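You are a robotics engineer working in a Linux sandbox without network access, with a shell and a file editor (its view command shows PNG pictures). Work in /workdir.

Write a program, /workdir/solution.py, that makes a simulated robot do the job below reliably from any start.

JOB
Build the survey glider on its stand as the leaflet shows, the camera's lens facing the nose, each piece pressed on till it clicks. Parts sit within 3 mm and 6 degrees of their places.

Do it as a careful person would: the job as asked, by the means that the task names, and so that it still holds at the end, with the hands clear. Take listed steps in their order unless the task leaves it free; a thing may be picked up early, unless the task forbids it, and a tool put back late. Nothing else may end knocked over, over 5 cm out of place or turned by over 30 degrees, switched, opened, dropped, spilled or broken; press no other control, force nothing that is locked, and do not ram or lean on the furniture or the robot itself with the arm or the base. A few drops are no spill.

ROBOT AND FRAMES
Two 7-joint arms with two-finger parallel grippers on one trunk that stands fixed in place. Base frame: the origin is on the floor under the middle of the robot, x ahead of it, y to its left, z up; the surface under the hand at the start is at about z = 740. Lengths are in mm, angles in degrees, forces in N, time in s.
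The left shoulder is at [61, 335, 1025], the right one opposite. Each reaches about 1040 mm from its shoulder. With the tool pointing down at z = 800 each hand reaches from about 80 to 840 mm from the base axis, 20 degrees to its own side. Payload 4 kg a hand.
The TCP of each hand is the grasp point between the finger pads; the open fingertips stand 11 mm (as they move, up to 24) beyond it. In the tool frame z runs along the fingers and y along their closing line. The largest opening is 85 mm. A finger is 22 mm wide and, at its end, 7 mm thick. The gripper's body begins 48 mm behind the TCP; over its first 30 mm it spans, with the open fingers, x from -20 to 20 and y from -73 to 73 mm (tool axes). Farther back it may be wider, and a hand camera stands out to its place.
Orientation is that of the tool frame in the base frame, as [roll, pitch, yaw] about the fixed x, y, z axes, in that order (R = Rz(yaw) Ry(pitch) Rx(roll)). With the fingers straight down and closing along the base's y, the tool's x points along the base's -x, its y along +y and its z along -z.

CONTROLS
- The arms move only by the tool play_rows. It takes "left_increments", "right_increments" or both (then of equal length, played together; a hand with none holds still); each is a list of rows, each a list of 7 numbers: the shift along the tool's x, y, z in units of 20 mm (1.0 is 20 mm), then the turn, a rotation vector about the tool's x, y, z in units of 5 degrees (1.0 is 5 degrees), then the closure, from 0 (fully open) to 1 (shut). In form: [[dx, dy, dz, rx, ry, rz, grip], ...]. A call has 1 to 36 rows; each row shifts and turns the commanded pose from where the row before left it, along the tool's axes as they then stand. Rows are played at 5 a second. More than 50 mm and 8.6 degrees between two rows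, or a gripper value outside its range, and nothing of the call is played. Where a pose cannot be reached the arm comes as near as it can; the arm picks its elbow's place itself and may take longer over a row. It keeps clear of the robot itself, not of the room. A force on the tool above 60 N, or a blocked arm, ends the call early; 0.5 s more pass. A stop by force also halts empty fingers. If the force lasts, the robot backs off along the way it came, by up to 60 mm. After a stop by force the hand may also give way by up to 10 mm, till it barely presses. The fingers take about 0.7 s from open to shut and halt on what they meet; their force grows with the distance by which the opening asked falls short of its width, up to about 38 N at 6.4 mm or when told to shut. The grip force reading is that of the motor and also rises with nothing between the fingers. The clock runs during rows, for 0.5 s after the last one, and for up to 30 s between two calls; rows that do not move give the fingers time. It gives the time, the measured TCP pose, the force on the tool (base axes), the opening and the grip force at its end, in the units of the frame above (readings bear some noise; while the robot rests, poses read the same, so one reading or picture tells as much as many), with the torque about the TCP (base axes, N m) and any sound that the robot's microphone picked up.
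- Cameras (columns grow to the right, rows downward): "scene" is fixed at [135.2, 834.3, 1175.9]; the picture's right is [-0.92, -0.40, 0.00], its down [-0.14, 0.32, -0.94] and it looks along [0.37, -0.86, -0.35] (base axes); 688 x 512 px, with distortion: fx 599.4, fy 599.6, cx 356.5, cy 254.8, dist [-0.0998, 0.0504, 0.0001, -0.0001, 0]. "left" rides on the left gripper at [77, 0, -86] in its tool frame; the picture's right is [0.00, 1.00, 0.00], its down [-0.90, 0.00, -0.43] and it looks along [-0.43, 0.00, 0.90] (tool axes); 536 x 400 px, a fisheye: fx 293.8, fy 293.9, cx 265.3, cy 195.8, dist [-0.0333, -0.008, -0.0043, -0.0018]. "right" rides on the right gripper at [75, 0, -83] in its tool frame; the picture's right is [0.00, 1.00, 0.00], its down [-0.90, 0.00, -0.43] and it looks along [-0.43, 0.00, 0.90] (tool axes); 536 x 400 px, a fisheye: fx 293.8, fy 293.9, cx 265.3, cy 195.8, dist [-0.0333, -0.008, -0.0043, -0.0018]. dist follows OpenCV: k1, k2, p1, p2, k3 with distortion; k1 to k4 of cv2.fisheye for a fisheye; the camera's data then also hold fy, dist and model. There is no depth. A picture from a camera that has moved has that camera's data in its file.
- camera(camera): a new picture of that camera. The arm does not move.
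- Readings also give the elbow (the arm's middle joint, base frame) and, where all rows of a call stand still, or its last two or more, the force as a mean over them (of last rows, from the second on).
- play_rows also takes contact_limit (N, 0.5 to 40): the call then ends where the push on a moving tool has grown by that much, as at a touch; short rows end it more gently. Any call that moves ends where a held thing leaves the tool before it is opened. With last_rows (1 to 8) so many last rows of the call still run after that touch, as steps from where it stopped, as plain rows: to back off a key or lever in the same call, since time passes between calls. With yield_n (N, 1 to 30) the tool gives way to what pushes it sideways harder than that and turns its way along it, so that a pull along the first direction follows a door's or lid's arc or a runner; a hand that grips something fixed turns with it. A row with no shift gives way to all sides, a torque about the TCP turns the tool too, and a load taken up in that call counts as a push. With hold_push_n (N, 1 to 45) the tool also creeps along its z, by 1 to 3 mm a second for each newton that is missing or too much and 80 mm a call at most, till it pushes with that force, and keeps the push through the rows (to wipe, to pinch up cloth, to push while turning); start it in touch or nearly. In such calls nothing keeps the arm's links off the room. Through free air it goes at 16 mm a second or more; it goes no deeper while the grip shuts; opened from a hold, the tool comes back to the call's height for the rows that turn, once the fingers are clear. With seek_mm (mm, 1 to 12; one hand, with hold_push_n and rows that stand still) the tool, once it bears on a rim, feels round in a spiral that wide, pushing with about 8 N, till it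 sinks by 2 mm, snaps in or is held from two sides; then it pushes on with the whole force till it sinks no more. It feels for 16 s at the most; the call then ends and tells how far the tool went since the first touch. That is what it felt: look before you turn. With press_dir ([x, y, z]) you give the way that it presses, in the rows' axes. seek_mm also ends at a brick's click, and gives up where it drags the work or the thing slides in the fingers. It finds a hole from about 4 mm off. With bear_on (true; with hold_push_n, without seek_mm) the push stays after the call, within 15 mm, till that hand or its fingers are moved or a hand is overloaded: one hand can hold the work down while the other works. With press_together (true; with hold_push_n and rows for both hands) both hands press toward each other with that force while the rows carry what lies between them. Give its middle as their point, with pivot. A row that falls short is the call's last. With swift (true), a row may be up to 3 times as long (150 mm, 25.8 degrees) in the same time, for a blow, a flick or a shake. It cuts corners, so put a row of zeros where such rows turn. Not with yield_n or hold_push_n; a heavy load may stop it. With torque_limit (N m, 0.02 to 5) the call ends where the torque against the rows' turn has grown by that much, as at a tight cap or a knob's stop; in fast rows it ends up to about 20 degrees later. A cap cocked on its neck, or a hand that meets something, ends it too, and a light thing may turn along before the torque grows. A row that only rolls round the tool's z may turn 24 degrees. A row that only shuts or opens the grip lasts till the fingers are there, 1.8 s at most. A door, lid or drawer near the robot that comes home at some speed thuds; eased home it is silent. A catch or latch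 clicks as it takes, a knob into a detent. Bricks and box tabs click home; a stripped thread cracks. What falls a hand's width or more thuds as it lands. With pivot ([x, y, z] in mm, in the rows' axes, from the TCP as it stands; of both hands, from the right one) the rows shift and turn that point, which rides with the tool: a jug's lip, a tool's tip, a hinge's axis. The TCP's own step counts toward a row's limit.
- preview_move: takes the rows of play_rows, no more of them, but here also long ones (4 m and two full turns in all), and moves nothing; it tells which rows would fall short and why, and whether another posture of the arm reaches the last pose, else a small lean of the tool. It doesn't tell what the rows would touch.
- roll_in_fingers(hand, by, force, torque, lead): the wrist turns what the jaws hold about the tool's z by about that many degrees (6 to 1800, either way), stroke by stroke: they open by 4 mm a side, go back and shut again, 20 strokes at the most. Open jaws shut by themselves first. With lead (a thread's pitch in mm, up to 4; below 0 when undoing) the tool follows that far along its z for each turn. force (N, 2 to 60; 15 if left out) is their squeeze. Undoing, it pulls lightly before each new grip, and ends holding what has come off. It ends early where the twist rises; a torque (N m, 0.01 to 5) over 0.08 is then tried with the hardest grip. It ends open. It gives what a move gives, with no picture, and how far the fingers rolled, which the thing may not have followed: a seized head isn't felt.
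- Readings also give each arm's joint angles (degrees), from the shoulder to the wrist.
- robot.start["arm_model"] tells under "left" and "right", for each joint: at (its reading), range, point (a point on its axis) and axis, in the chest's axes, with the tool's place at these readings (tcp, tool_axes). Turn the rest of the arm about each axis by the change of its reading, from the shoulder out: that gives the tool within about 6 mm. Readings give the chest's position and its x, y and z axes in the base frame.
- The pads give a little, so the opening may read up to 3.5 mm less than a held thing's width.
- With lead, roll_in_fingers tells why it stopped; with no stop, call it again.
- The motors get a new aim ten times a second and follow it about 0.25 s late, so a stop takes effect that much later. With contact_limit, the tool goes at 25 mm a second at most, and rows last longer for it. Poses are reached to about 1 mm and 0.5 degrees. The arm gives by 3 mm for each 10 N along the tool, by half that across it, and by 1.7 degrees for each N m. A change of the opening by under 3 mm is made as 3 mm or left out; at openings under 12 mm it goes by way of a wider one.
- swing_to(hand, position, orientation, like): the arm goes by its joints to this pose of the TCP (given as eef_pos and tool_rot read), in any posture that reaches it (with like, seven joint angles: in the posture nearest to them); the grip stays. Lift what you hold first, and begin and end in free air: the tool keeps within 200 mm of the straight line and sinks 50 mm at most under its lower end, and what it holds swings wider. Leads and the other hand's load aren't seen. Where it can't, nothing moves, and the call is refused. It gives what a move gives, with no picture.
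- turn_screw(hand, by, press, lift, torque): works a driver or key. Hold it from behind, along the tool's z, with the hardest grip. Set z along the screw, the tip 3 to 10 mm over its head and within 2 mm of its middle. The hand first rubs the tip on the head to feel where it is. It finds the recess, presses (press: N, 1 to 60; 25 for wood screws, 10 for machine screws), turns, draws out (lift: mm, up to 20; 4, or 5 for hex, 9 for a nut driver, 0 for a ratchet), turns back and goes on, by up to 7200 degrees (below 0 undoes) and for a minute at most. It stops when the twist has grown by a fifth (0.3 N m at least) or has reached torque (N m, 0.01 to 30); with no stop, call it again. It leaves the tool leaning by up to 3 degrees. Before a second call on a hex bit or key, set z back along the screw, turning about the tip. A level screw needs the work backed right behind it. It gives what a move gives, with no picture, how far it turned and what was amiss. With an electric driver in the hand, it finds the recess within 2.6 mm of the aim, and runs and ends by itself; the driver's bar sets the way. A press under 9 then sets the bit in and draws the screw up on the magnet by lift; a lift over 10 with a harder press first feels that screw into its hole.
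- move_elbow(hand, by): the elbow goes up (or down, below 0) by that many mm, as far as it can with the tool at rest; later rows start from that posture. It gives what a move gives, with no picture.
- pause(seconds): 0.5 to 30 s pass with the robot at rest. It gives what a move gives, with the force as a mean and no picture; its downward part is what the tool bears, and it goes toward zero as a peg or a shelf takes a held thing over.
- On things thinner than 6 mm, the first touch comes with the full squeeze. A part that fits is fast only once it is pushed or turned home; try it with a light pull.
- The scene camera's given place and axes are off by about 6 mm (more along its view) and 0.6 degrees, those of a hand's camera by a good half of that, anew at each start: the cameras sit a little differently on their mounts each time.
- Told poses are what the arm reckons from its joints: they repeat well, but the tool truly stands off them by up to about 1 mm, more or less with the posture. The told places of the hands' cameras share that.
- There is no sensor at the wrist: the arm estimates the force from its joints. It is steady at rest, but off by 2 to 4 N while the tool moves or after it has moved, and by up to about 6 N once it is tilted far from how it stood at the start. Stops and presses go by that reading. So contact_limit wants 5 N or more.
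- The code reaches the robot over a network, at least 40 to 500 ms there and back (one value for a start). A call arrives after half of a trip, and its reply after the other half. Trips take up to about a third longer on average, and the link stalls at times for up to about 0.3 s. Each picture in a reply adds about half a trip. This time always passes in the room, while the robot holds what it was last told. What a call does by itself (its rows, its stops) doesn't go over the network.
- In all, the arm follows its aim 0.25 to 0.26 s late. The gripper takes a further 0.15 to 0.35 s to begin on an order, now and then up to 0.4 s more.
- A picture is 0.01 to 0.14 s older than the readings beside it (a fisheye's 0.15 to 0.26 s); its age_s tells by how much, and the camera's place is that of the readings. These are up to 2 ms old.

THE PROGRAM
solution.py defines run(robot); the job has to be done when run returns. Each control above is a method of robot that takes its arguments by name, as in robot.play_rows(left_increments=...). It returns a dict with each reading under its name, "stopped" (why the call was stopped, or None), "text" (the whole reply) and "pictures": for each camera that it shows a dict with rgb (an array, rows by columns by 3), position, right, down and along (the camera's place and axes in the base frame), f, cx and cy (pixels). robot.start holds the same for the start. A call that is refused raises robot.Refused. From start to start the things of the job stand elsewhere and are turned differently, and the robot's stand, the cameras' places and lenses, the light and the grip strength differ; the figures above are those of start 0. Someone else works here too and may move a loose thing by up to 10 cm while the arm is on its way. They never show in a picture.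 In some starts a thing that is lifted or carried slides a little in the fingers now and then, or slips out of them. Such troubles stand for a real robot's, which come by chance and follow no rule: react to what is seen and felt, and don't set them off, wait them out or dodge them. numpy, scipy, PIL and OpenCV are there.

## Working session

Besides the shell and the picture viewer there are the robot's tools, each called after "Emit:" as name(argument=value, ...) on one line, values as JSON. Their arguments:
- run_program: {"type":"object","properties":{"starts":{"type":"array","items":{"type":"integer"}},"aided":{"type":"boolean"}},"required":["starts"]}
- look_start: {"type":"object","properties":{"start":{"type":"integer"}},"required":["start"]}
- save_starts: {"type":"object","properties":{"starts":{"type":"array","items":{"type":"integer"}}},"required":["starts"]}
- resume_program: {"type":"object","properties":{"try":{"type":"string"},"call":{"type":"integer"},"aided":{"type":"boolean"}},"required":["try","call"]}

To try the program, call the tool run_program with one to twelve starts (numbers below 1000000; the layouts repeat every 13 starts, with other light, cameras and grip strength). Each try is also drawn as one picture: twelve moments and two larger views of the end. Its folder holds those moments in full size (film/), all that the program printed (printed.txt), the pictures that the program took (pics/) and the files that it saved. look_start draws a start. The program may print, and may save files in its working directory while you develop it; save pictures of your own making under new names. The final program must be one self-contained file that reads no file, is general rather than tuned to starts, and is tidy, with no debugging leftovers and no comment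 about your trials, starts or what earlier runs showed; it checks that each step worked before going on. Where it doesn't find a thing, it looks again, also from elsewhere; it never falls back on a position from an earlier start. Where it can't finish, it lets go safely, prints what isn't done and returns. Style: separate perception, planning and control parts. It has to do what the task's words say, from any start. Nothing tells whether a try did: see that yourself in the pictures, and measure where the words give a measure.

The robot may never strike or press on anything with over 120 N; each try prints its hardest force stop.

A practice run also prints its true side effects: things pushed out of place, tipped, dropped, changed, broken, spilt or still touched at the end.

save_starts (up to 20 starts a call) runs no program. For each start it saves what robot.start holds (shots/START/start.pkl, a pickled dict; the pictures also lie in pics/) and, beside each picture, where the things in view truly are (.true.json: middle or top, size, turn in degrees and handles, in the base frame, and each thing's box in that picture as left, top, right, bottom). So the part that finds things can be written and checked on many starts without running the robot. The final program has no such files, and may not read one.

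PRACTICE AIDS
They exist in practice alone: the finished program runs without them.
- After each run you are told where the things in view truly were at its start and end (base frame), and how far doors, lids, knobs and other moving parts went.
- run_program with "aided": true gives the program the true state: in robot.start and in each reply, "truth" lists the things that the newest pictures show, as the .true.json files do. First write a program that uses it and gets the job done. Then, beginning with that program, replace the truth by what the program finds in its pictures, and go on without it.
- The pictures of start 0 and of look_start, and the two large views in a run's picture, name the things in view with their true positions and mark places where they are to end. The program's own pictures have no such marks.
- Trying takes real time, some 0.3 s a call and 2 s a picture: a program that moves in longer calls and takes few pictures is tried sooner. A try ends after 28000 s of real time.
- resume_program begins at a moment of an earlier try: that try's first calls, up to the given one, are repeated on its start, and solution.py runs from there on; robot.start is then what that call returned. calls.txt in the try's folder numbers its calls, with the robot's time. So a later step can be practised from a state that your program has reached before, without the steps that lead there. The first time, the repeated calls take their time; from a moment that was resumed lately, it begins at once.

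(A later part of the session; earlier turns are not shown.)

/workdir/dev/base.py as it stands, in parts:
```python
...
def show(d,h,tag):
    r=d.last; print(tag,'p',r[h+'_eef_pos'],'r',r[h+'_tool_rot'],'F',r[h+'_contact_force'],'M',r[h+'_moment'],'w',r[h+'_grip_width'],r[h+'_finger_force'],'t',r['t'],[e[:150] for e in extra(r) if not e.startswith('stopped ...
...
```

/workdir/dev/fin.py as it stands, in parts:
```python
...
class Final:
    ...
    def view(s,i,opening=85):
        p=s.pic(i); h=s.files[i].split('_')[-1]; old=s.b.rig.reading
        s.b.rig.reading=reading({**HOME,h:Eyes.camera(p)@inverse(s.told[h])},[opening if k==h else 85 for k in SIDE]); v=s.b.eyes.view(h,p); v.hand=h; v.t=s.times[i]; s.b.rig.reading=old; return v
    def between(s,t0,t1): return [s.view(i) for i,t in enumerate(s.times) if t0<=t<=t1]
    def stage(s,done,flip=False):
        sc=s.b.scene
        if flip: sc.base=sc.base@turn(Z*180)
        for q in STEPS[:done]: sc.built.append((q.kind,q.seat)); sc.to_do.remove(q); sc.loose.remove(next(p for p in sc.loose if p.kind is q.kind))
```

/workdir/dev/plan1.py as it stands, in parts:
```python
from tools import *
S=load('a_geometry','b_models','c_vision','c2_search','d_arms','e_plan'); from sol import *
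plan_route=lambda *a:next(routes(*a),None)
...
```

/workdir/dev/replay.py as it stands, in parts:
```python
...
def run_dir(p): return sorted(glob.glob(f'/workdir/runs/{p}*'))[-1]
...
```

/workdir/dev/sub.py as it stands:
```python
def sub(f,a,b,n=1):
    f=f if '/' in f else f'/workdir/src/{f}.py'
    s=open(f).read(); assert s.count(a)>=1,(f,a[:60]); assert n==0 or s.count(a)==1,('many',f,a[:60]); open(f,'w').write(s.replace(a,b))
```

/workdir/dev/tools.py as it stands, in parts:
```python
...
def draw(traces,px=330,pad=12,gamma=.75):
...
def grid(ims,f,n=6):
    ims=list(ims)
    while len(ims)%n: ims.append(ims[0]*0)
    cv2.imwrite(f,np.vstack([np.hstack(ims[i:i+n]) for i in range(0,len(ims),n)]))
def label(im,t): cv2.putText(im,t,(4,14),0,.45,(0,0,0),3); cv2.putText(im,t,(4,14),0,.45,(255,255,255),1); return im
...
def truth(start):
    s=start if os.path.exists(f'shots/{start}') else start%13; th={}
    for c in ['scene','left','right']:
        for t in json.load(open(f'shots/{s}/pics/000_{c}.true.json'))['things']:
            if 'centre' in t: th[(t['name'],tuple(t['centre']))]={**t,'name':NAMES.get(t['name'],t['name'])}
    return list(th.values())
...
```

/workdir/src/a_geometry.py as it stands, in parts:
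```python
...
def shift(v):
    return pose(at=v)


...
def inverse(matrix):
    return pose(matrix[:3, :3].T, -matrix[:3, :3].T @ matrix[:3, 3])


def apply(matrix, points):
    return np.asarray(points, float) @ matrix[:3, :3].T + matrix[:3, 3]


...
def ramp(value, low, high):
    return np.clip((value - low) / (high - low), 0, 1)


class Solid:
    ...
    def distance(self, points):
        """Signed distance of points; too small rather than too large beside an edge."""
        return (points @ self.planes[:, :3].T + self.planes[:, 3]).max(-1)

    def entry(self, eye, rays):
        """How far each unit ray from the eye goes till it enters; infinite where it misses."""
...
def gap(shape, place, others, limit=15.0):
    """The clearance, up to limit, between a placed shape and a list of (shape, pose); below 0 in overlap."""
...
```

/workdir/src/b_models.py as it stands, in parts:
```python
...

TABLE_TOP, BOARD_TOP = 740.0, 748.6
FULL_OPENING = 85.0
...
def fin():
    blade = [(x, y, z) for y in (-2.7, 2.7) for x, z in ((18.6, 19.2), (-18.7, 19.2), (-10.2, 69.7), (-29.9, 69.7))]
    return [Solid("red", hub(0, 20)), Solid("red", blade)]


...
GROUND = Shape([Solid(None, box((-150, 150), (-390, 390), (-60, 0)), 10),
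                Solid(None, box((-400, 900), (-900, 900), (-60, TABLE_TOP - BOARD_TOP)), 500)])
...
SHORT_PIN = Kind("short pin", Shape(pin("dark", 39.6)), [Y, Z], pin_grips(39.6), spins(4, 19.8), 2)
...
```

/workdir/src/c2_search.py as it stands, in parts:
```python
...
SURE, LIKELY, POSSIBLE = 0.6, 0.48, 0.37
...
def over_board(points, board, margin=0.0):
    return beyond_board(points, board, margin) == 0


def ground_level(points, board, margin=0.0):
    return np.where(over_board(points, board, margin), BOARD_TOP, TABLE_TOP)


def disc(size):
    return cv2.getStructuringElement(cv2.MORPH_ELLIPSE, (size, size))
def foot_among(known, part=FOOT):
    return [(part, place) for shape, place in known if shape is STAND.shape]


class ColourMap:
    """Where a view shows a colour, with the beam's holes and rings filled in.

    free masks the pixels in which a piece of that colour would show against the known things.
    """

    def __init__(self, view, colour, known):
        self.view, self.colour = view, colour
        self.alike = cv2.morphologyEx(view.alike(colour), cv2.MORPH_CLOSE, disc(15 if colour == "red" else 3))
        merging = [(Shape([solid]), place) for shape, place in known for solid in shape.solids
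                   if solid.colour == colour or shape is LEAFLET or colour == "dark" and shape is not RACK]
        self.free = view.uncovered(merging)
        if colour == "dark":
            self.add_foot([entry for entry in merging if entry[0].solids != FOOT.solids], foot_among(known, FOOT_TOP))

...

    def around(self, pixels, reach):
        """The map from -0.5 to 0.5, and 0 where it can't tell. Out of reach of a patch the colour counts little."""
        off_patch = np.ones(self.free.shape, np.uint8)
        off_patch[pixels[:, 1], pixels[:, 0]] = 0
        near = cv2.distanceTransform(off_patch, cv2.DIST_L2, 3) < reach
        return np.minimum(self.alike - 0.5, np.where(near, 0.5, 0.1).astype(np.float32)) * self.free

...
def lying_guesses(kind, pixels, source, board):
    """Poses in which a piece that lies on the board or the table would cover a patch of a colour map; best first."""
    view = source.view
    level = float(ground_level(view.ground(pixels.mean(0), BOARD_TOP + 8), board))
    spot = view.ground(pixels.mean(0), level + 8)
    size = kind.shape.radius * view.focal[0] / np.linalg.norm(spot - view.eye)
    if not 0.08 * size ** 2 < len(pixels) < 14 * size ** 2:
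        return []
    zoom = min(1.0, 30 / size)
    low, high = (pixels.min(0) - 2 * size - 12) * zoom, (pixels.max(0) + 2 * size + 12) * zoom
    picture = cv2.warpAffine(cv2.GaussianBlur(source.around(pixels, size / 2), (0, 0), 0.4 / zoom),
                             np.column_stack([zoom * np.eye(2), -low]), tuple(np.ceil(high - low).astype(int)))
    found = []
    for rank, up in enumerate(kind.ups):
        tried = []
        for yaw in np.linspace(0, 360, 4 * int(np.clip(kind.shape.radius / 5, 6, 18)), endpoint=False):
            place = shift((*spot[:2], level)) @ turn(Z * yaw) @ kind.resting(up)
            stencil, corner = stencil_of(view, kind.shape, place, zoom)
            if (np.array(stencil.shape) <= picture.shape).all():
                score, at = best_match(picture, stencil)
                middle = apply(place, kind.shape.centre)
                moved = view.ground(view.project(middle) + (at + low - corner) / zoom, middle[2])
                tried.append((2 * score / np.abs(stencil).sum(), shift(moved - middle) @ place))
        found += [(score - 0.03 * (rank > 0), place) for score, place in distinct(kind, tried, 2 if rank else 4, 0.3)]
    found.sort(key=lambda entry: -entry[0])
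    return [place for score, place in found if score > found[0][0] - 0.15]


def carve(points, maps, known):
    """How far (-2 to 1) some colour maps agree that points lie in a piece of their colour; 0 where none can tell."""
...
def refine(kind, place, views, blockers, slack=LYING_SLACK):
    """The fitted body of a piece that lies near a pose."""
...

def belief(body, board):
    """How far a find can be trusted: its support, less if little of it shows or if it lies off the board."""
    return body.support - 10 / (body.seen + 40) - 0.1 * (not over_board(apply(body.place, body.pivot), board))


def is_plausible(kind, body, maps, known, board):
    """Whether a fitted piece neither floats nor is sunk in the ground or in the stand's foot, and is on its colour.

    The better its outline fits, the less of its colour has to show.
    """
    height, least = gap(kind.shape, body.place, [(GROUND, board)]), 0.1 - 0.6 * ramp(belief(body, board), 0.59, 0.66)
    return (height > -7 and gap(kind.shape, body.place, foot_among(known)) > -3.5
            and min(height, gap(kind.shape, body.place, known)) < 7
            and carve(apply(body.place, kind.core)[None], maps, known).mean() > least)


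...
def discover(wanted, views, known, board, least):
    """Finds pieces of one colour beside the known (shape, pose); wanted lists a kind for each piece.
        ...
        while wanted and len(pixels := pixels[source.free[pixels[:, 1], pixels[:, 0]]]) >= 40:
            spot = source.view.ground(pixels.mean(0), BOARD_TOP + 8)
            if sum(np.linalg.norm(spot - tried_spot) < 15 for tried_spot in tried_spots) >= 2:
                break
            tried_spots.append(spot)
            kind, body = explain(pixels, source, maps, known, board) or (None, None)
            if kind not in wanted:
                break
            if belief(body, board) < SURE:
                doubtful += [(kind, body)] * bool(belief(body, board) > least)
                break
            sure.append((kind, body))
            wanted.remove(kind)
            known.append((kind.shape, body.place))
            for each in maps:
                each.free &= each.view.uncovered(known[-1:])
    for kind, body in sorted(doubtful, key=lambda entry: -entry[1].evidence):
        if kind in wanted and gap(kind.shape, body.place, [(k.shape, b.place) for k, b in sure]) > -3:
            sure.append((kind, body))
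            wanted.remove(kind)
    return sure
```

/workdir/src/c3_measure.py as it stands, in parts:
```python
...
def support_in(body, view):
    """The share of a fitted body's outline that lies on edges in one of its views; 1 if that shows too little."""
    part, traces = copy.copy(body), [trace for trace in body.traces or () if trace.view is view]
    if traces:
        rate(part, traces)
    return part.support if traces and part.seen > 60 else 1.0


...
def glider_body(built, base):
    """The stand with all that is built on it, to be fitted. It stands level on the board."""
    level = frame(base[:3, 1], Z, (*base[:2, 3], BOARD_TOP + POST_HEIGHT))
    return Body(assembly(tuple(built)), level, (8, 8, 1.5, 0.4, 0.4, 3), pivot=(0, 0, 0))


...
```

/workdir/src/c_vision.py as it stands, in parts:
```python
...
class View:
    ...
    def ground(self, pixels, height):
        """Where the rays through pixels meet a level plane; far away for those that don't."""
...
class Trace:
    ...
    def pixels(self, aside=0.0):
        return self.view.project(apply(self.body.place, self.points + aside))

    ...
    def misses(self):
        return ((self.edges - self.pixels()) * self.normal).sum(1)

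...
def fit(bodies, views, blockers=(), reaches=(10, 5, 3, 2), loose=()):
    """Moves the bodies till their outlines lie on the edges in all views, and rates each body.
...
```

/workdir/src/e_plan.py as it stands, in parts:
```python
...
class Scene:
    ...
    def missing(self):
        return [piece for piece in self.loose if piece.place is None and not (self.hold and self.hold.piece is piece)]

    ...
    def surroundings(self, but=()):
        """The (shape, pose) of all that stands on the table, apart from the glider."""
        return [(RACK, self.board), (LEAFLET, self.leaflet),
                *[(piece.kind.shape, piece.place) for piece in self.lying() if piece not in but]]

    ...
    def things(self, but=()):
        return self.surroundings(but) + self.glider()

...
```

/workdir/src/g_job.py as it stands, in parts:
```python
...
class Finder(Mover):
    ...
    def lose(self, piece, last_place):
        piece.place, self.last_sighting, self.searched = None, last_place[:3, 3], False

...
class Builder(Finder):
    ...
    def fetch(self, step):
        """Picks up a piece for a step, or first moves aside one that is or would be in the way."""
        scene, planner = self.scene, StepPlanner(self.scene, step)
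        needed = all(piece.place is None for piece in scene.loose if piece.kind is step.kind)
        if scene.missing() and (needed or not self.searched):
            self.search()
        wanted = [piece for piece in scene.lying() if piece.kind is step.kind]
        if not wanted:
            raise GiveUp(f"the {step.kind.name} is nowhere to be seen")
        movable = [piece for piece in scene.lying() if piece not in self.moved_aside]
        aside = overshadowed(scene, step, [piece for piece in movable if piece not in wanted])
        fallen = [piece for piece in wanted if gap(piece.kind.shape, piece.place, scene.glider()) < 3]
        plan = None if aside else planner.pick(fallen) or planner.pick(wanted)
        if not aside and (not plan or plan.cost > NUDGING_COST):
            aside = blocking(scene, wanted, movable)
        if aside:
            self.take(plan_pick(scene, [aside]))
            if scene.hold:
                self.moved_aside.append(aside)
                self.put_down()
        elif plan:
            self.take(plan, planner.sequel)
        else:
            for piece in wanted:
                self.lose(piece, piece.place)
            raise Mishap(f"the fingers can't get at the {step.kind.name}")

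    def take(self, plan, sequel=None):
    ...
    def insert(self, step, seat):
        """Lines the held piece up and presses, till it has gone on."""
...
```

View /workdir/v/a.png

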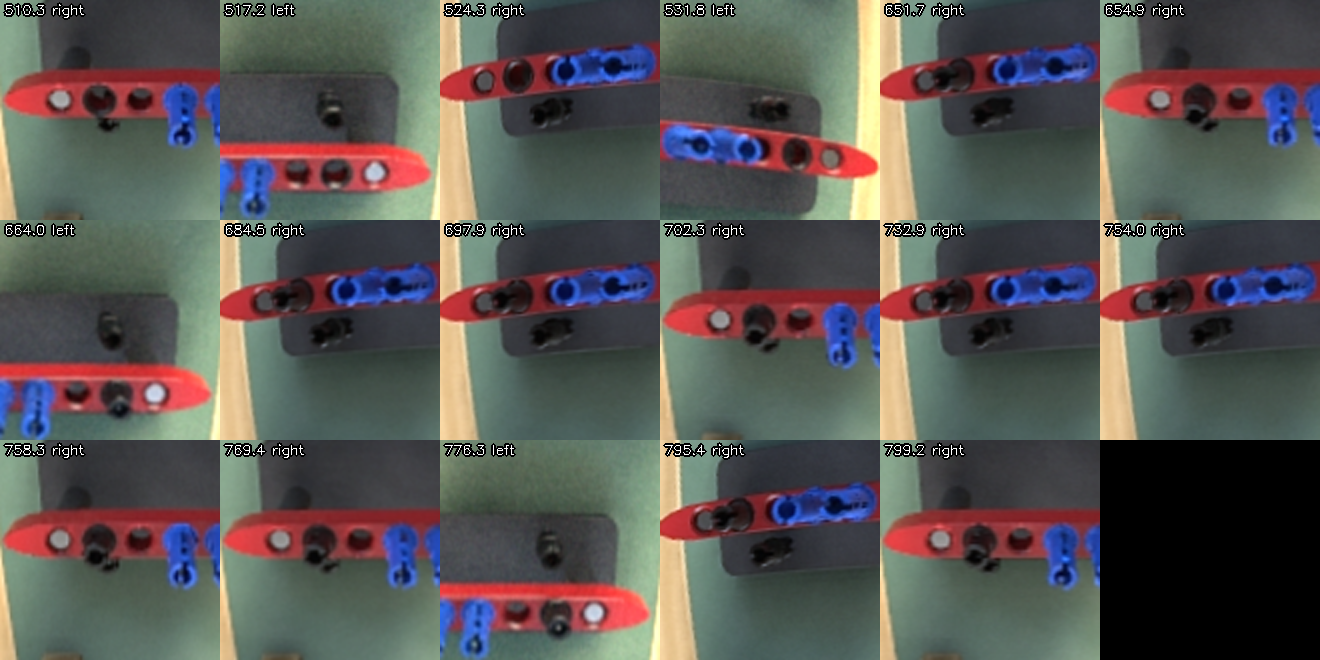

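```bash
cd /workdir; cat > /tmp/t.py <<'EOF'
import sys; sys.path.insert(0,'/workdir/dev')
from fin import *
import sol
F=Final('030_start56'); b=F.b; sc=b.scene; F.stage(6,flip=sc.base[0,0]>0)
for p in sc.loose:
    if p.kind is SHORT_PIN: p.place=None
V=F.between(645,665); g=glider_body(sc.built,sc.base); fit([g],V,sc.surroundings()); sc.base=g.place; print(sc.base.round(2))
ims=[]
_e=sol.explain
def ex(pixels,source,maps,known,board):
    r=_e(pixels,source,maps,known,board); spot=source.view.ground(pixels.mean(0),BOARD_TOP+8)
    if r and belief(r[1],board)>.35: k,q=r; print('     patch',len(pixels),spot.round(),'=>',round(belief(q,sc.board),2),round(q.seen),apply(q.place,k.shape.centre).round(1).tolist(),q.place[:3,2].round(2),'carve',carve(apply(q.place,k.core)[None],maps,known).mean().round(2))
    elif np.linalg.norm(spot[:2]-(429,17))<50: print('     patch',len(pixels),spot.round(),r and belief(r[1],board))
    return r
sol.explain=ex
for t0,t1 in ((505,552),(645,665),(680,685),(690,703),(728,733),(738,742.5),(746,759),(765,784)):
  V=F.between(t0,t1); print('search',t0,len(V))
  for j in range(2,len(V)+1):
    r=discover([SHORT_PIN],V[:j],sc.things(),sc.board,POSSIBLE)
    print(j,[(round(belief(q,sc.board),2),apply(q.place,k.shape.centre).round(1).tolist(),q.place[:3,2].round(2)) for k,q in r])
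  for k,q in r: ims+=[label(draw([t],220,30),str(t0)) for t in q.traces[:3]]
grid(ims,'/workdir/v/a.png',6)
EOF
python3 /tmp/t.py
```

```text
[[ -1.    -0.     0.   508.02]
 [  0.    -1.     0.    39.08]
 [ -0.     0.     1.   798.4 ]
 [  0.     0.     0.     1.  ]]
search 505 5
     patch 428 [423.  20. 757.] None
     patch 211 [ 361. -234.  757.] => 0.64 48 [357.1, -242.0, 755.5] [ 0.2   0.98 -0.01] carve 0.5
2 [(0.64, [357.1, -242.0, 755.5], array([ 0.2 ,  0.98, -0.01]))]
     patch 428 [423.  20. 757.] 0.3470999890223585
     patch 213 [421.  14. 757.] None
     patch 211 [ 361. -234.  757.] => 0.64 48 [357.1, -242.0, 755.5] [ 0.2   0.98 -0.01] carve 0.5
3 [(0.64, [357.1, -242.0, 755.5], array([ 0.2 ,  0.98, -0.01]))]
     patch 428 [423.  20. 757.] None
     patch 213 [421.  14. 757.] None
     patch 211 [ 361. -234.  757.] => 0.64 48 [357.1, -242.0, 755.5] [ 0.2   0.98 -0.01] carve 0.5
4 [(0.64, [357.1, -242.0, 755.5], array([ 0.2 ,  0.98, -0.01]))]
     patch 428 [423.  20. 757.] None
     patch 213 [421.  14. 757.] None
     patch 49 [ 356. -198.  757.] => 0.49 104 [373.2, -214.4, 785.3] [0.16 0.29 0.94] carve 0.32
     patch 803 [ 366. -240.  757.] => 0.75 126 [358.1, -241.6, 754.6] [0.28 0.96 0.01] carve 0.66
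5 [(0.75, [358.1, -241.6, 754.6], array([0.28, 0.96, 0.01]))]
search 645 4
     patch 241 [421.  12. 757.] None
2 []
     patch 241 [421.  12. 757.] None
3 []
     patch 401 [423.  21. 757.] => 0.39 100 [428.0, 19.7, 775.3] [-0.06  0.13 -0.99] carve 0.59
     patch 241 [421.  12. 757.] => 0.39 99 [427.7, 19.7, 775.3] [ 0.08 -0.13  0.99] carve 0.56
     patch 280 [ 381. -261.  757.] => 0.8 45 [379.2, -256.5, 755.1] [-0.09  0.99 -0.14] carve 0.02
4 [(0.8, [379.2, -256.5, 755.1], array([-0.09,  0.99, -0.14]))]
search 680 2
     patch 222 [420.  13. 757.] None
     patch 531 [ 379. -229.  757.] => 0.76 20 [380.2, -257.3, 756.1] [ 0.08 -1.   -0.01] carve 0.04
2 [(0.76, [380.2, -257.3, 756.1], array([ 0.08, -1.  , -0.01]))]
search 690 4
2 []
     patch 192 [420.  14. 757.] None
3 []
     patch 192 [420.  14. 757.] None
     patch 66 [ 374. -168.  757.] => 0.79 59 [377.5, -170.1, 751.5] [-0.01  1.   -0.04] carve 0.0
4 [(0.79, [377.5, -170.1, 751.5], array([-0.01,  1.  , -0.04]))]
search 728 2
     patch 205 [420.  14. 757.] None
     patch 769 [ 487. -364.  757.] => 0.4 127 [461.6, -350.5, 751.1] [1.   0.04 0.05] carve 0.29
     patch 1421 [ 514. -350.  757.] => 0.37 127 [527.3, -346.7, 755.6] [ 1.   -0.01 -0.01] carve 0.38
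2 [(0.4, [461.6, -350.5, 751.1], array([1.  , 0.04, 0.05]))]
search 738 2
     patch 151 [390. -92. 757.] => 0.44 43 [394.7, -89.3, 767.8] [ 0.01 -0.02  1.  ] carve 0.28
     patch 941 [ 386. -231.  757.] => 0.77 22 [380.0, -257.6, 755.0] [ 0.08 -1.   -0.02] carve 0.0
2 [(0.77, [380.0, -257.6, 755.0], array([ 0.08, -1.  , -0.02]))]
search 746 4
2 []
     patch 201 [420.  14. 757.] None
3 []
     patch 201 [420.  14. 757.] => 0.36 70 [427.8, 20.2, 786.0] [0.18 0.16 0.97] carve 0.31
     patch 269 [ 374. -219.  757.] => 0.75 49 [377.6, -224.5, 751.5] [-0.02  1.   -0.04] carve 0.0
4 [(0.75, [377.6, -224.5, 751.5], array([-0.02,  1.  , -0.04]))]
search 765 3
     patch 324 [426.  21. 757.] None
2 []
     patch 324 [426.  21. 757.] None
     patch 535 [ 382. -249.  757.] => 0.84 56 [378.9, -257.3, 755.9] [ 0. -1. -0.] carve -0.04
3 [(0.84, [378.9, -257.3, 755.9], array([ 0., -1., -0.]))]
```

View /workdir/v/a.png

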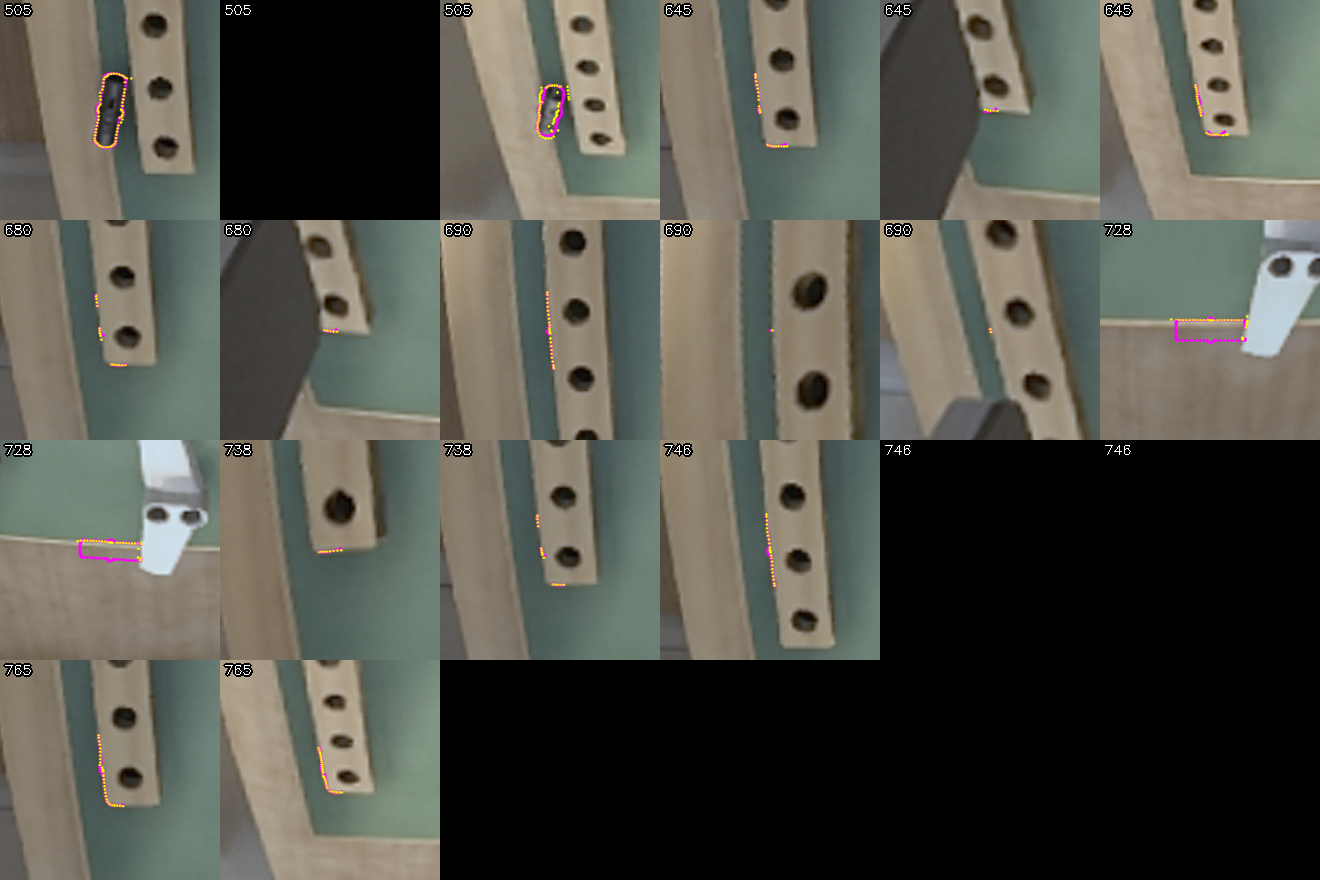

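```bash
cd /workdir; cat > /tmp/t.py <<'EOF'
import sys; sys.path.insert(0,'/workdir/dev')
from fin import *
import sol
F=Final('030_start56'); b=F.b; sc=b.scene; F.stage(6,flip=sc.base[0,0]>0)
for p in sc.loose:
    if p.kind is SHORT_PIN: p.place=None
V=F.between(645,665); g=glider_body(sc.built,sc.base); fit([g],V,sc.surroundings()); sc.base=g.place
ims=[]
for t0,t1 in ((645,665),(765,784)):
    V=F.between(t0,t1); q=refine(SHORT_PIN,shift((429,16,758)),V,sc.things()); M=[ColourMap(v,'dark',sc.things()) for v in V]
    print(q.support,q.seen,belief(q,sc.board),q.place.round(2),[round(support_in(q,t.view),2) for t in q.traces],carve(apply(q.place,SHORT_PIN.core)[None],M,sc.things()).mean())
    for t in q.traces:
        if len(t.points):
            ims.append(draw([t],300,14)); c=t.pixels().mean(0); m=[m for m in M if m.view is t.view][0]
            ims.append(cv2.resize(cv2.getRectSubPix(np.dstack([(255*m.alike*m.free).astype(np.uint8)]*3),(60,60),tuple(map(float,c))),(300,300)))
            print(np.percentile(t.trust,[25,50,75]).round(2),np.percentile(np.abs(t.misses()),[25,50,75]).round(2))
grid(ims,'/workdir/v/a.png',4)
EOF
python3 /tmp/t.py
```

```text
0.4515238539591549 123.87466008983276 0.3905016068678828 [[ 1.0000e+00 -2.0000e-02 -0.0000e+00  4.2876e+02]
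 [ 2.0000e-02  1.0000e+00 -7.0000e-02  2.0280e+01]
 [ 0.0000e+00  7.0000e-02  1.0000e+00  7.5619e+02]
 [ 0.0000e+00  0.0000e+00  0.0000e+00  1.0000e+00]] [1.0, 0.32, 1.0] 0.588219
[0.31 0.66 0.84] [0.17 0.49 1.2 ]
[0.23 0.41 0.72] [0.44 1.03 1.81]
[1. 1. 1.] [0.18 0.26 0.58]
0.5534503268123551 56.84114419989859 0.4501884324737453 [[ 1.0000e+00 -0.0000e+00 -1.0000e-02  4.2940e+02]
 [ 0.0000e+00  1.0000e+00 -1.0000e-02  1.7420e+01]
 [ 1.0000e-02  1.0000e-02  1.0000e+00  7.5563e+02]
 [ 0.0000e+00  0.0000e+00  0.0000e+00  1.0000e+00]] [1.0, 1.0] 0.5018518
[0.33 0.6  0.73] [0.11 0.32 0.86]
[1. 1. 1.] [0.58 0.79 1.04]
```

View /workdir/v/a.png

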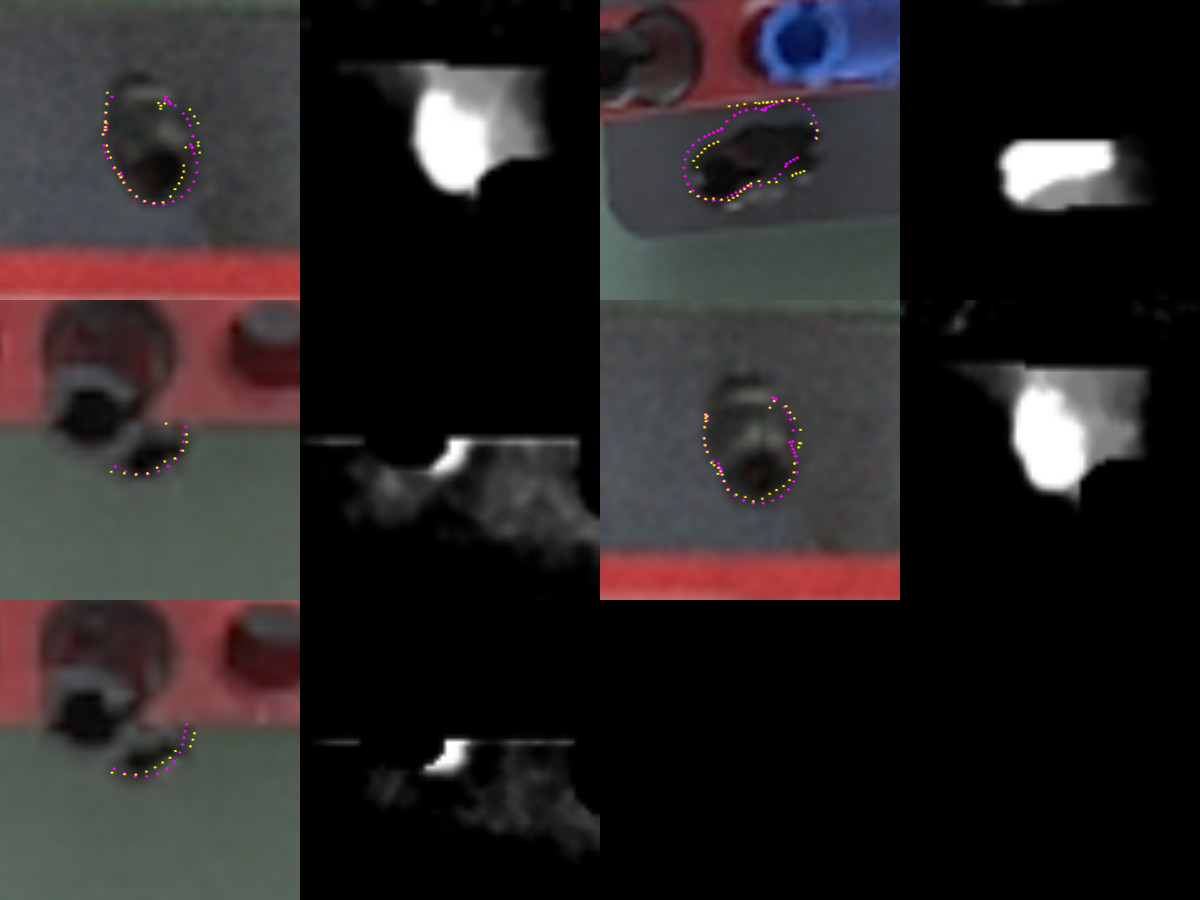

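```bash
cd /workdir; cat > dev/surv6.py <<'EOF'
"""surv6.py RUN...: survey of any run; lists finds with belief, seen and carve; '!' marks those far from the truth"""
from fin import *
import sol
_e=sol.explain; OUT=[]
def ex(pixels,source,maps,known,board):
    r=_e(pixels,source,maps,known,board)
    if r and r[1].support>.42:
        k,b=r; c=apply(b.place,k.shape.centre); e=min([np.linalg.norm(c-t['centre']) for t in T if t['name']==k.name],default=999)
        f=carve(apply(b.place,k.core)[None],maps,known).mean()
        if k in (SHORT_PIN,) or f<.2 or e>15 or b.support<.62: OUT.append(f"{k.name[:3]}{'' if e<15 else '!'} s{b.support:.2f}/n{b.seen:.0f}/c{f:.2f}")
    return r
sol.explain=ex
for run in sys.argv[1:]:
    T=truth(int(run.split('start')[-1])); t0=time.time(); OUT.clear()
    if os.path.exists(run_dir(run)+'/fin.pkl'): os.remove(run_dir(run)+'/fin.pkl')
    sc=Final(run).b.scene; print(run,f'{time.time()-t0:.0f}s',[p.kind.name for p in sc.missing()],'  '.join(dict.fromkeys(OUT)),flush=True)
EOF
(timeout 570 python3 dev/surv6.py 030_start54 030_start55 030_start56 030_start57 030_start58 030_start61 020_start35 > /tmp/s1.txt 2>&1 &); timeout 570 python3 dev/surv6.py 029_start48 019_start9 022_start9 024_start46 024_start45 020_start31; sleep 30; cat /tmp/s1.txt
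```

```text
029_start48 42s [] lon s0.60/n352/c0.79  lon s0.59/n352/c0.79  sho s0.94/n232/c0.66  sho s0.82/n156/c-0.11
019_start9 60s [] sta s0.60/n1823/c0.79  sho s0.89/n237/c0.67  sho s0.80/n169/c0.51
022_start9 75s [] sho s0.89/n237/c0.68  sho s0.81/n170/c0.49
024_start46 37s [] sta s0.58/n1683/c0.77  sho s0.91/n233/c0.64  sho s0.75/n236/c0.70
024_start45 54s [] sta s0.54/n1629/c0.80  win s0.72/n187/c0.05  sho s0.90/n301/c0.73  sho s0.91/n272/c0.51
020_start31 116s [] lon s0.54/n238/c0.54  lon s0.53/n239/c0.55  sho s0.92/n279/c0.46  sho s0.53/n140/c0.35  sho s0.53/n139/c0.42
030_start54 23s [] sho s0.79/n277/c0.74  sho s0.76/n228/c0.65
030_start55 27s [] sta s0.60/n1820/c0.79  sho s0.93/n303/c0.60  sho s0.76/n204/c0.63
030_start56 28s [] cam s0.83/n360/c0.20  sho s0.94/n323/c0.55  sho s0.86/n271/c0.76
030_start57 167s [] lon s0.77/n302/c0.18  sho s0.89/n280/c0.50  sho s0.61/n139/c0.57  sho s0.61/n139/c0.60
030_start58 21s [] sho s0.88/n294/c0.69  sho s0.90/n267/c0.51
030_start61 30s [] sho s0.94/n238/c0.72  sho s0.80/n186/c0.68
020_start35 34s [] sho s0.91/n236/c0.75  sho s0.83/n169/c0.42
```

```bash
cd /workdir; sed -i 's|f=carve(apply(b.place,k.core)\[None\],maps,known).mean()|A=carve(apply(b.place,k.core)[None],maps,known); f=A.mean()|; s|/c{f:.2f}")|/c{f:.2f}/p{(A>.2).mean():.2f}/z{(np.abs(A)<.01).mean():.2f}")|' dev/surv6.py; (timeout 570 python3 dev/surv6.py 029_start48 024_start45 030_start56 > /tmp/s1.txt 2>&1 &)
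cat > /tmp/t.py <<'EOF'
import sys; sys.path.insert(0,'/workdir/dev')
from fin import *
import sol
F=Final('030_start58'); F=Final('030_start56') if os.path.exists(run_dir('030_start56')+'/fin.pkl') else None; b=F.b; sc=b.scene; F.stage(6,flip=sc.base[0,0]>0)
for p in sc.loose:
    if p.kind is SHORT_PIN: p.place=None
V=F.between(645,665); g=glider_body(sc.built,sc.base); fit([g],V,sc.surroundings()); sc.base=g.place
ims=[]
_e=sol.explain
def ex(pixels,source,maps,known,board):
    r=_e(pixels,source,maps,known,board); spot=source.view.ground(pixels.mean(0),BOARD_TOP+8)
    if r and r[1].support>.35: k,q=r; A=carve(apply(q.place,k.core)[None],maps,known); print('     patch',len(pixels),spot.round(),'=>',round(q.support,2),round(q.seen),apply(q.place,k.shape.centre).round(1).tolist(),q.place[:3,2].round(2),f'c{A.mean():.2f}/p{(A>.2).mean():.2f}/z{(np.abs(A)<.01).mean():.2f}')
    elif np.linalg.norm(spot[:2]-(429,17))<50: print('     patch',len(pixels),spot.round(),r and r[1].support)
    return r
sol.explain=ex
for t0,t1 in ((505,552),(645,665),(680,685),(690,703),(728,733),(738,742.5),(746,759),(765,784)):
    V=F.between(t0,t1); print('search',t0,len(V))
    r=discover([SHORT_PIN],V,sc.things(),sc.board,POSSIBLE)
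    print([(apply(q.place,k.shape.centre).round(1).tolist(),q.place[:3,2].round(2)) for k,q in r])
EOF
cp /tmp/t.py dev/foot56.py; python3 /tmp/t.py; sleep 60; cat /tmp/s1.txt
```

```text
search 505 5
     patch 428 [423.  20. 757.] None
     patch 213 [421.  14. 757.] None
     patch 49 [ 356. -198.  757.] => 0.56 104 [373.2, -214.4, 785.3] [0.16 0.29 0.94] c0.32/p0.67/z0.00
     patch 803 [ 366. -240.  757.] => 0.81 126 [358.1, -241.6, 754.6] [0.28 0.96 0.01] c0.66/p1.00/z0.00
[([358.1, -241.6, 754.6], array([0.28, 0.96, 0.01]))]
search 645 4
     patch 401 [423.  21. 757.] => 0.46 100 [428.0, 19.7, 775.3] [-0.06  0.13 -0.99] c0.59/p0.96/z0.04
     patch 241 [421.  12. 757.] => 0.46 99 [427.7, 19.7, 775.3] [ 0.08 -0.13  0.99] c0.56/p0.96/z0.04
     patch 280 [ 381. -261.  757.] => 0.92 45 [379.2, -256.5, 755.1] [-0.09  0.99 -0.14] c0.02/p0.06/z0.92
[([379.2, -256.5, 755.1], array([-0.09,  0.99, -0.14]))]
search 680 2
     patch 222 [420.  13. 757.] None
     patch 531 [ 379. -229.  757.] => 0.93 20 [380.2, -257.3, 756.1] [ 0.08 -1.   -0.01] c0.04/p0.08/z0.86
[([380.2, -257.3, 756.1], array([ 0.08, -1.  , -0.01]))]
search 690 4
     patch 192 [420.  14. 757.] None
     patch 66 [ 374. -168.  757.] => 0.89 59 [377.5, -170.1, 751.5] [-0.01  1.   -0.04] c0.00/p0.00/z1.00
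[([377.5, -170.1, 751.5], array([-0.01,  1.  , -0.04]))]
search 728 2
     patch 205 [420.  14. 757.] None
     patch 769 [ 487. -364.  757.] => 0.46 127 [461.6, -350.5, 751.1] [1.   0.04 0.05] c0.29/p0.69/z0.07
     patch 1421 [ 514. -350.  757.] => 0.43 127 [527.3, -346.7, 755.6] [ 1.   -0.01 -0.01] c0.38/p0.73/z0.19
[([461.6, -350.5, 751.1], array([1.  , 0.04, 0.05]))]
search 738 2
     patch 151 [390. -92. 757.] => 0.57 43 [394.7, -89.3, 767.8] [ 0.01 -0.02  1.  ] c0.28/p0.59/z0.30
     patch 941 [ 386. -231.  757.] => 0.93 22 [380.0, -257.6, 755.0] [ 0.08 -1.   -0.02] c0.00/p0.00/z1.00
[([380.0, -257.6, 755.0], array([ 0.08, -1.  , -0.02]))]
search 746 4
     patch 201 [420.  14. 757.] => 0.45 70 [427.8, 20.2, 786.0] [0.18 0.16 0.97] c0.31/p0.72/z0.19
     patch 269 [ 374. -219.  757.] => 0.86 49 [377.6, -224.5, 751.5] [-0.02  1.   -0.04] c0.00/p0.00/z1.00
[([377.6, -224.5, 751.5], array([-0.02,  1.  , -0.04]))]
search 765 3
     patch 324 [426.  21. 757.] None
     patch 535 [ 382. -249.  757.] => 0.94 56 [378.9, -257.3, 755.9] [ 0. -1. -0.] c-0.04/p0.03/z0.87
[([378.9, -257.3, 755.9], array([ 0., -1., -0.]))]
029_start48 54s [] lon s0.60/n352/c0.79/p1.00/z0.00  lon s0.59/n352/c0.79/p1.00/z0.00  sho s0.94/n232/c0.66/p0.90/z0.01  sho s0.82/n156/c-0.11/p0.49/z0.03
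024_start45 43s [] sta s0.54/n1629/c0.80/p1.00/z0.00  win s0.72/n187/c0.05/p0.43/z0.01  sho s0.90/n301/c0.73/p0.94/z0.00  sho s0.91/n272/c0.51/p0.82/z0.00
030_start56 25s [] cam s0.83/n360/c0.20/p0.63/z0.00  sho s0.94/n323/c0.55/p0.84/z0.00  sho s0.86/n271/c0.76/p0.97/z0.01
```

```bash
cd /workdir; cat > /tmp/e.py <<'EOF'
import sys; sys.path.insert(0,'/workdir/dev')
from sub import sub
sub('b_models','TABLE_TOP, BOARD_TOP = 740.0, 748.6','TABLE_TOP, BOARD_TOP, FOOT_LEVEL = 740.0, 748.6, 757.8')
sub('c2_search','''def ground_level(points, board, margin=0.0):
    return np.where(over_board(points, board, margin), BOARD_TOP, TABLE_TOP)


''','')
sub('c2_search','''class ColourMap:
''','''def over_foot(point, known):
    return any(foot.solids[0].distance(apply(inverse(place), (*point[:2], FOOT_LEVEL - 4))) < 0
               for foot, place in foot_among(known))


class ColourMap:
''')
sub('c2_search','''        self.view, self.colour = view, colour
''','''        self.view, self.colour, self.known = view, colour, known
''')
sub('c2_search','''    def around(self, pixels, reach):
''','''    def level_under(self, pixels, board):
        """The height of what a piece that shows as a patch would lie on: the stand's foot, the board or the table."""
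        if over_foot(self.view.ground(pixels.mean(0), FOOT_LEVEL + 8), self.known):
            return FOOT_LEVEL
        return BOARD_TOP if over_board(self.view.ground(pixels.mean(0), BOARD_TOP + 8), board) else TABLE_TOP

    def around(self, pixels, reach):
''')
sub('c2_search','''    """Poses in which a piece that lies on the board or the table would cover a patch of a colour map; best first."""
    view = source.view
    level = float(ground_level(view.ground(pixels.mean(0), BOARD_TOP + 8), board))
''','''    """Poses in which a piece that rests on something level would cover a patch of a colour map; best first."""
    view, level = source.view, source.level_under(pixels, board)
''')
sub('c2_search','''def belief(body, board):
    """How far a find can be trusted: its support, less if little of it shows or if it lies off the board."""
    return body.support - 10 / (body.seen + 40) - 0.1 * (not over_board(apply(body.place, body.pivot), board))
''','''def belief(kind, body, known, board):
    """How far a find can be trusted: its support, less if little of it shows or if it lies off the board.

    Allows for the faint outline of black on the stand's foot.
    """
    middle = apply(body.place, body.pivot)
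    faint = kind.colour == "dark" and over_foot(middle, known)
    return body.support - 10 / (body.seen + 40) - 0.1 * (not over_board(middle, board)) + 0.12 * faint
''')
sub('c2_search','''    The better its outline fits, the less of its colour has to show.
    """
    height, least = gap(kind.shape, body.place, [(GROUND, board)]), 0.1 - 0.6 * ramp(belief(body, board), 0.59, 0.66)
    return (height > -7 and gap(kind.shape, body.place, foot_among(known)) > -3.5
            and min(height, gap(kind.shape, body.place, known)) < 7
            and carve(apply(body.place, kind.core)[None], maps, known).mean() > least)
''','''    If a long stretch of its outline fits well, less of its colour has to show.
    """
    height = gap(kind.shape, body.place, [(GROUND, board)])
    if (height < -7 or gap(kind.shape, body.place, foot_among(known)) < -3.5
            or min(height, gap(kind.shape, body.place, known)) > 7):
        return False
    agreed = carve(apply(body.place, kind.core)[None], maps, known)
    return agreed.mean() > 0.1 or body.support > 0.68 and body.seen > 110 and (agreed > 0.2).mean() > 0.3
''')
sub('c2_search','''            if belief(body, board) < SURE:
                doubtful += [(kind, body)] * bool(belief(body, board) > least)
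''','''            if (trust := belief(kind, body, known, board)) < SURE:
                doubtful += [(trust, kind, body)] * bool(trust > least)
''')
sub('c2_search','''    for kind, body in sorted(doubtful, key=lambda entry: -entry[1].evidence):
''','''    for _, kind, body in sorted(doubtful, key=lambda entry: -entry[0]):
''')
sub('g_job','''            for piece in wanted:
                self.lose(piece, piece.place)
''','''            for piece in wanted:
                self.false_finds.append((piece.kind.shape, piece.place))
                self.lose(piece, piece.place)
''')
EOF
python3 /tmp/e.py; grep -n "ground_level" src/*; python3 dev/foot56.py
```

```text
search 505 5
     patch 428 [423.  20. 757.] => 0.36 176 [429.9, 20.6, 777.7] [ 0.04 -0.09  1.  ] c0.64/p0.93/z0.03
     patch 213 [421.  14. 757.] => 0.36 176 [429.9, 20.6, 777.8] [ 0.04 -0.09  1.  ] c0.64/p0.93/z0.03
     patch 49 [ 356. -198.  757.] => 0.56 104 [373.2, -214.4, 785.3] [0.16 0.29 0.94] c0.32/p0.67/z0.00
     patch 803 [ 366. -240.  757.] => 0.81 126 [358.1, -241.6, 754.6] [0.28 0.96 0.01] c0.66/p1.00/z0.00
[([358.1, -241.6, 754.6], array([0.28, 0.96, 0.01]))]
search 645 4
     patch 401 [423.  21. 757.] => 0.46 105 [428.6, 19.4, 775.4] [ 0.01 -0.11  0.99] c0.57/p0.98/z0.02
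     patch 241 [421.  12. 757.] => 0.46 106 [428.6, 19.4, 775.4] [ 0.01 -0.11  0.99] c0.58/p0.99/z0.01
[([428.6, 19.4, 775.4], array([ 0.01, -0.11,  0.99]))]
search 680 2
     patch 222 [420.  13. 757.] None
[]
search 690 4
     patch 192 [420.  14. 757.] => 0.44 79 [429.1, 19.0, 777.2] [ 0.01 -0.05  1.  ] c0.29/p0.59/z0.38
     patch 759 [ 714. -413.  757.] => 0.43 155 [731.0, -428.1, 746.1] [ 0.98 -0.22  0.03] c0.55/p0.87/z0.06
[([429.1, 19.0, 777.2], array([ 0.01, -0.05,  1.  ]))]
search 728 2
     patch 205 [420.  14. 757.] => 0.36 64 [430.2, 19.9, 777.3] [ 0.02 -0.02  1.  ] c0.28/p0.58/z0.42
     patch 769 [ 487. -364.  757.] => 0.46 127 [461.6, -350.5, 751.1] [1.   0.04 0.05] c0.29/p0.69/z0.07
     patch 1421 [ 514. -350.  757.] => 0.43 127 [527.3, -346.7, 755.6] [ 1.   -0.01 -0.01] c0.38/p0.73/z0.19
[([461.6, -350.5, 751.1], array([1.  , 0.04, 0.05]))]
search 738 2
     patch 151 [390. -92. 757.] => 0.57 43 [394.7, -89.3, 767.8] [ 0.01 -0.02  1.  ] c0.28/p0.59/z0.30
     patch 903 [ 702. -413.  757.] => 0.51 86 [736.5, -428.2, 748.8] [ 0.97 -0.24  0.04] c0.46/p0.94/z0.01
[([394.7, -89.3, 767.8], array([ 0.01, -0.02,  1.  ]))]
search 746 4
     patch 201 [420.  14. 757.] => 0.45 70 [427.8, 20.2, 786.0] [0.18 0.16 0.97] c0.31/p0.72/z0.19
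     patch 549 [ 718. -411.  757.] => 0.45 140 [735.8, -424.2, 748.8] [ 0.78 -0.63 -0.03] c0.59/p0.92/z0.00
[([427.8, 20.2, 786.0], array([0.18, 0.16, 0.97]))]
search 765 3
     patch 324 [426.  21. 757.] => 0.57 55 [429.2, 17.3, 774.7] [-0.   -0.02  1.  ] c0.42/p0.84/z0.16
[([429.2, 17.3, 774.7], array([-0.  , -0.02,  1.  ]))]
```

```bash
cd /workdir; sed -n 120,200p dev/hooks.py; cat dev/build.py; grep -n " 6[3-4][0-9]\.[0-9] s\| 49[0-9]\.[0-9] s\| 50[0-9]\.[0-9] s" runs/030_start56/calls.txt; head -5 runs/030_start56/calls.txt
```

```text
_dumped('sight_held'); _dumped('sight_seated')
_CALLS=[0]; _JF=open("calls.pkl","wb")
def _save(s):
    st=_state(s)
    _pk.dump(st,open(f'state_{st["done"]:02d}.pkl','wb')); _log('   state',st['done'],'call',_CALLS[0])
class _Counting:
    def __init__(s,r): s.__dict__['r']=r
    def __getattr__(s,n):
        f=getattr(s.r,n)
        if n in('play_rows','swing_to','camera','pause','preview_move','move_elbow'):
            def g(*a,**k):
                r=f(*a,**k); _CALLS[0]+=1
                if 'left_elbow' in r: _pk.dump((n,k,{q:v for q,v in r.items() if q!='pictures'}),_JF); _JF.flush()
                if n=='camera': _PICS.append({h:{**p,'rgb':cv2.imencode('.png',p['rgb'])[1]} for h,p in r['pictures'].items()})
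                if n=='preview_move': _PV[0]=r['text']
                if n=='move_elbow': _log('   elbow',k,r[k['hand']+'_joint angles'],r['stopped'] or '')
                return r
            return g
        return f
_init0=Builder.__init__
def _init(s,robot):
    if _STATE:
        st=_pk.loads(_STATE); _CALLS[0]=st['call']
        r=robot.play_rows(left_increments=[[0]*6+[st['closure']['left']]]); r['pictures']={h:robot.camera(camera=h)['pictures'][h] for h in SIDE}; robot.__dict__['start']=r
    _init0(s,robot); _B[0]=s
    if _STATE:
        sc=s.scene; sc.board,sc.leaflet,sc.base=st['board'],st['leaflet'],st['base']; sc.built+=[(q.kind,q.seat) for q in STEPS[:st['done']]]; sc.to_do=STEPS[st['done']:]
        sc.loose=[Piece([k for k in KINDS if k.name==n][0],p) for n,p in st['loose']]; s.eyes.told,s.eyes.mount,s.eyes.green=st['told'],st['mount'],st['green']; s.rig.aim,s.rig.closure=st['aim'],st['closure']; s.survey=lambda:None
        if st.get('lost') is not None: s.last_sighting=st['lost']
        if st.get('hold'): h,i,ins,gi,ps=st['hold']; sc.hold=Hold(h,sc.loose[i],ins,sc.loose[i].kind.grips[gi],ps)
    if _UNTIL: s.scene.to_do=[q for q in s.scene.to_do]
Builder.__init__=_init
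_co0=Builder.carry_out
def _co(s,step):
    if _UNTIL is not None and STEPS.index(step)>=_UNTIL: _save(s); raise GiveUp('dev stop')
    return _co0(s,step)
Builder.carry_out=_co
_rc0=Builder.recover; _MIS=[0]
def _rc(s,m,**k):
    _MIS[0]+=1; _pk.dump(_state(s),open(f'mishap_{_MIS[0]}.pkl','wb'))
    if _MIS[0]>9: raise GiveUp('dev: too many mishaps')
    return _rc0(s,m,**k)
Builder.recover=_rc
_run0=run
def run(robot):
    try: _run0(_Counting(robot))
    except Exception: _tb.print_exc(file=_LOG); _LOG.flush(); raise
    _log('end cpu',round(_tm.process_time()))
"""build.py [final] | [until N] [state FILE]"""
import sys
names=['a_geometry','b_models','c_vision','c2_search','c3_measure','d_arms','e_plan','f_control','g_job']
s=''.join(open(f'/workdir/src/{n}.py').read() for n in names)
import re
s=re.sub(r'\n{2,}# =====',r'\n\n\n# =====',s)
a=sys.argv[1:]
if 'final' not in a:
    until=int(a[a.index('until')+1]) if 'until' in a else None
    state=open(a[a.index('state')+1],'rb').read() if 'state' in a else None
    s+=f'\n_UNTIL={until}\n_STATE={state!r}\n'+open('/workdir/dev/hooks.py').read()
if 'exp' in a: s+=open(a[a.index('exp')+1]).read()
open('/workdir/solution.py','w').write(s); compile(s,'solution.py','exec'); print(len(s.split('\n')),'lines')
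315:315 491.6 s play_rows
316:316 493.1 s play_rows
317:317 493.2 s camera
318:318 493.3 s camera
319:319 494.0 s preview_move
320:320 497.5 s play_rows
321:321 497.7 s preview_move
322:322 500.7 s play_rows
323:323 500.9 s preview_move
324:324 506.7 s play_rows
325:325 506.8 s preview_move
400:400 631.4 s play_rows
401:401 632.8 s play_rows
402:402 632.9 s camera
403:403 633.1 s camera
404:404 634.1 s preview_move
405:405 637.5 s play_rows
406:406 641.2 s swing_to
407:407 641.3 s preview_move
408:408 647.1 s play_rows
409:409 647.3 s preview_move
410:410 649.5 s play_rows
411:411 649.6 s camera
412:412 649.8 s preview_move
1 1.8 s play_rows
2 6.2 s swing_to
3 10.2 s swing_to
4 11.8 s play_rows
5 11.9 s camera
```

```bash
cd /workdir; python3 dev/build.py until 0
```

```text
2730 lines
```

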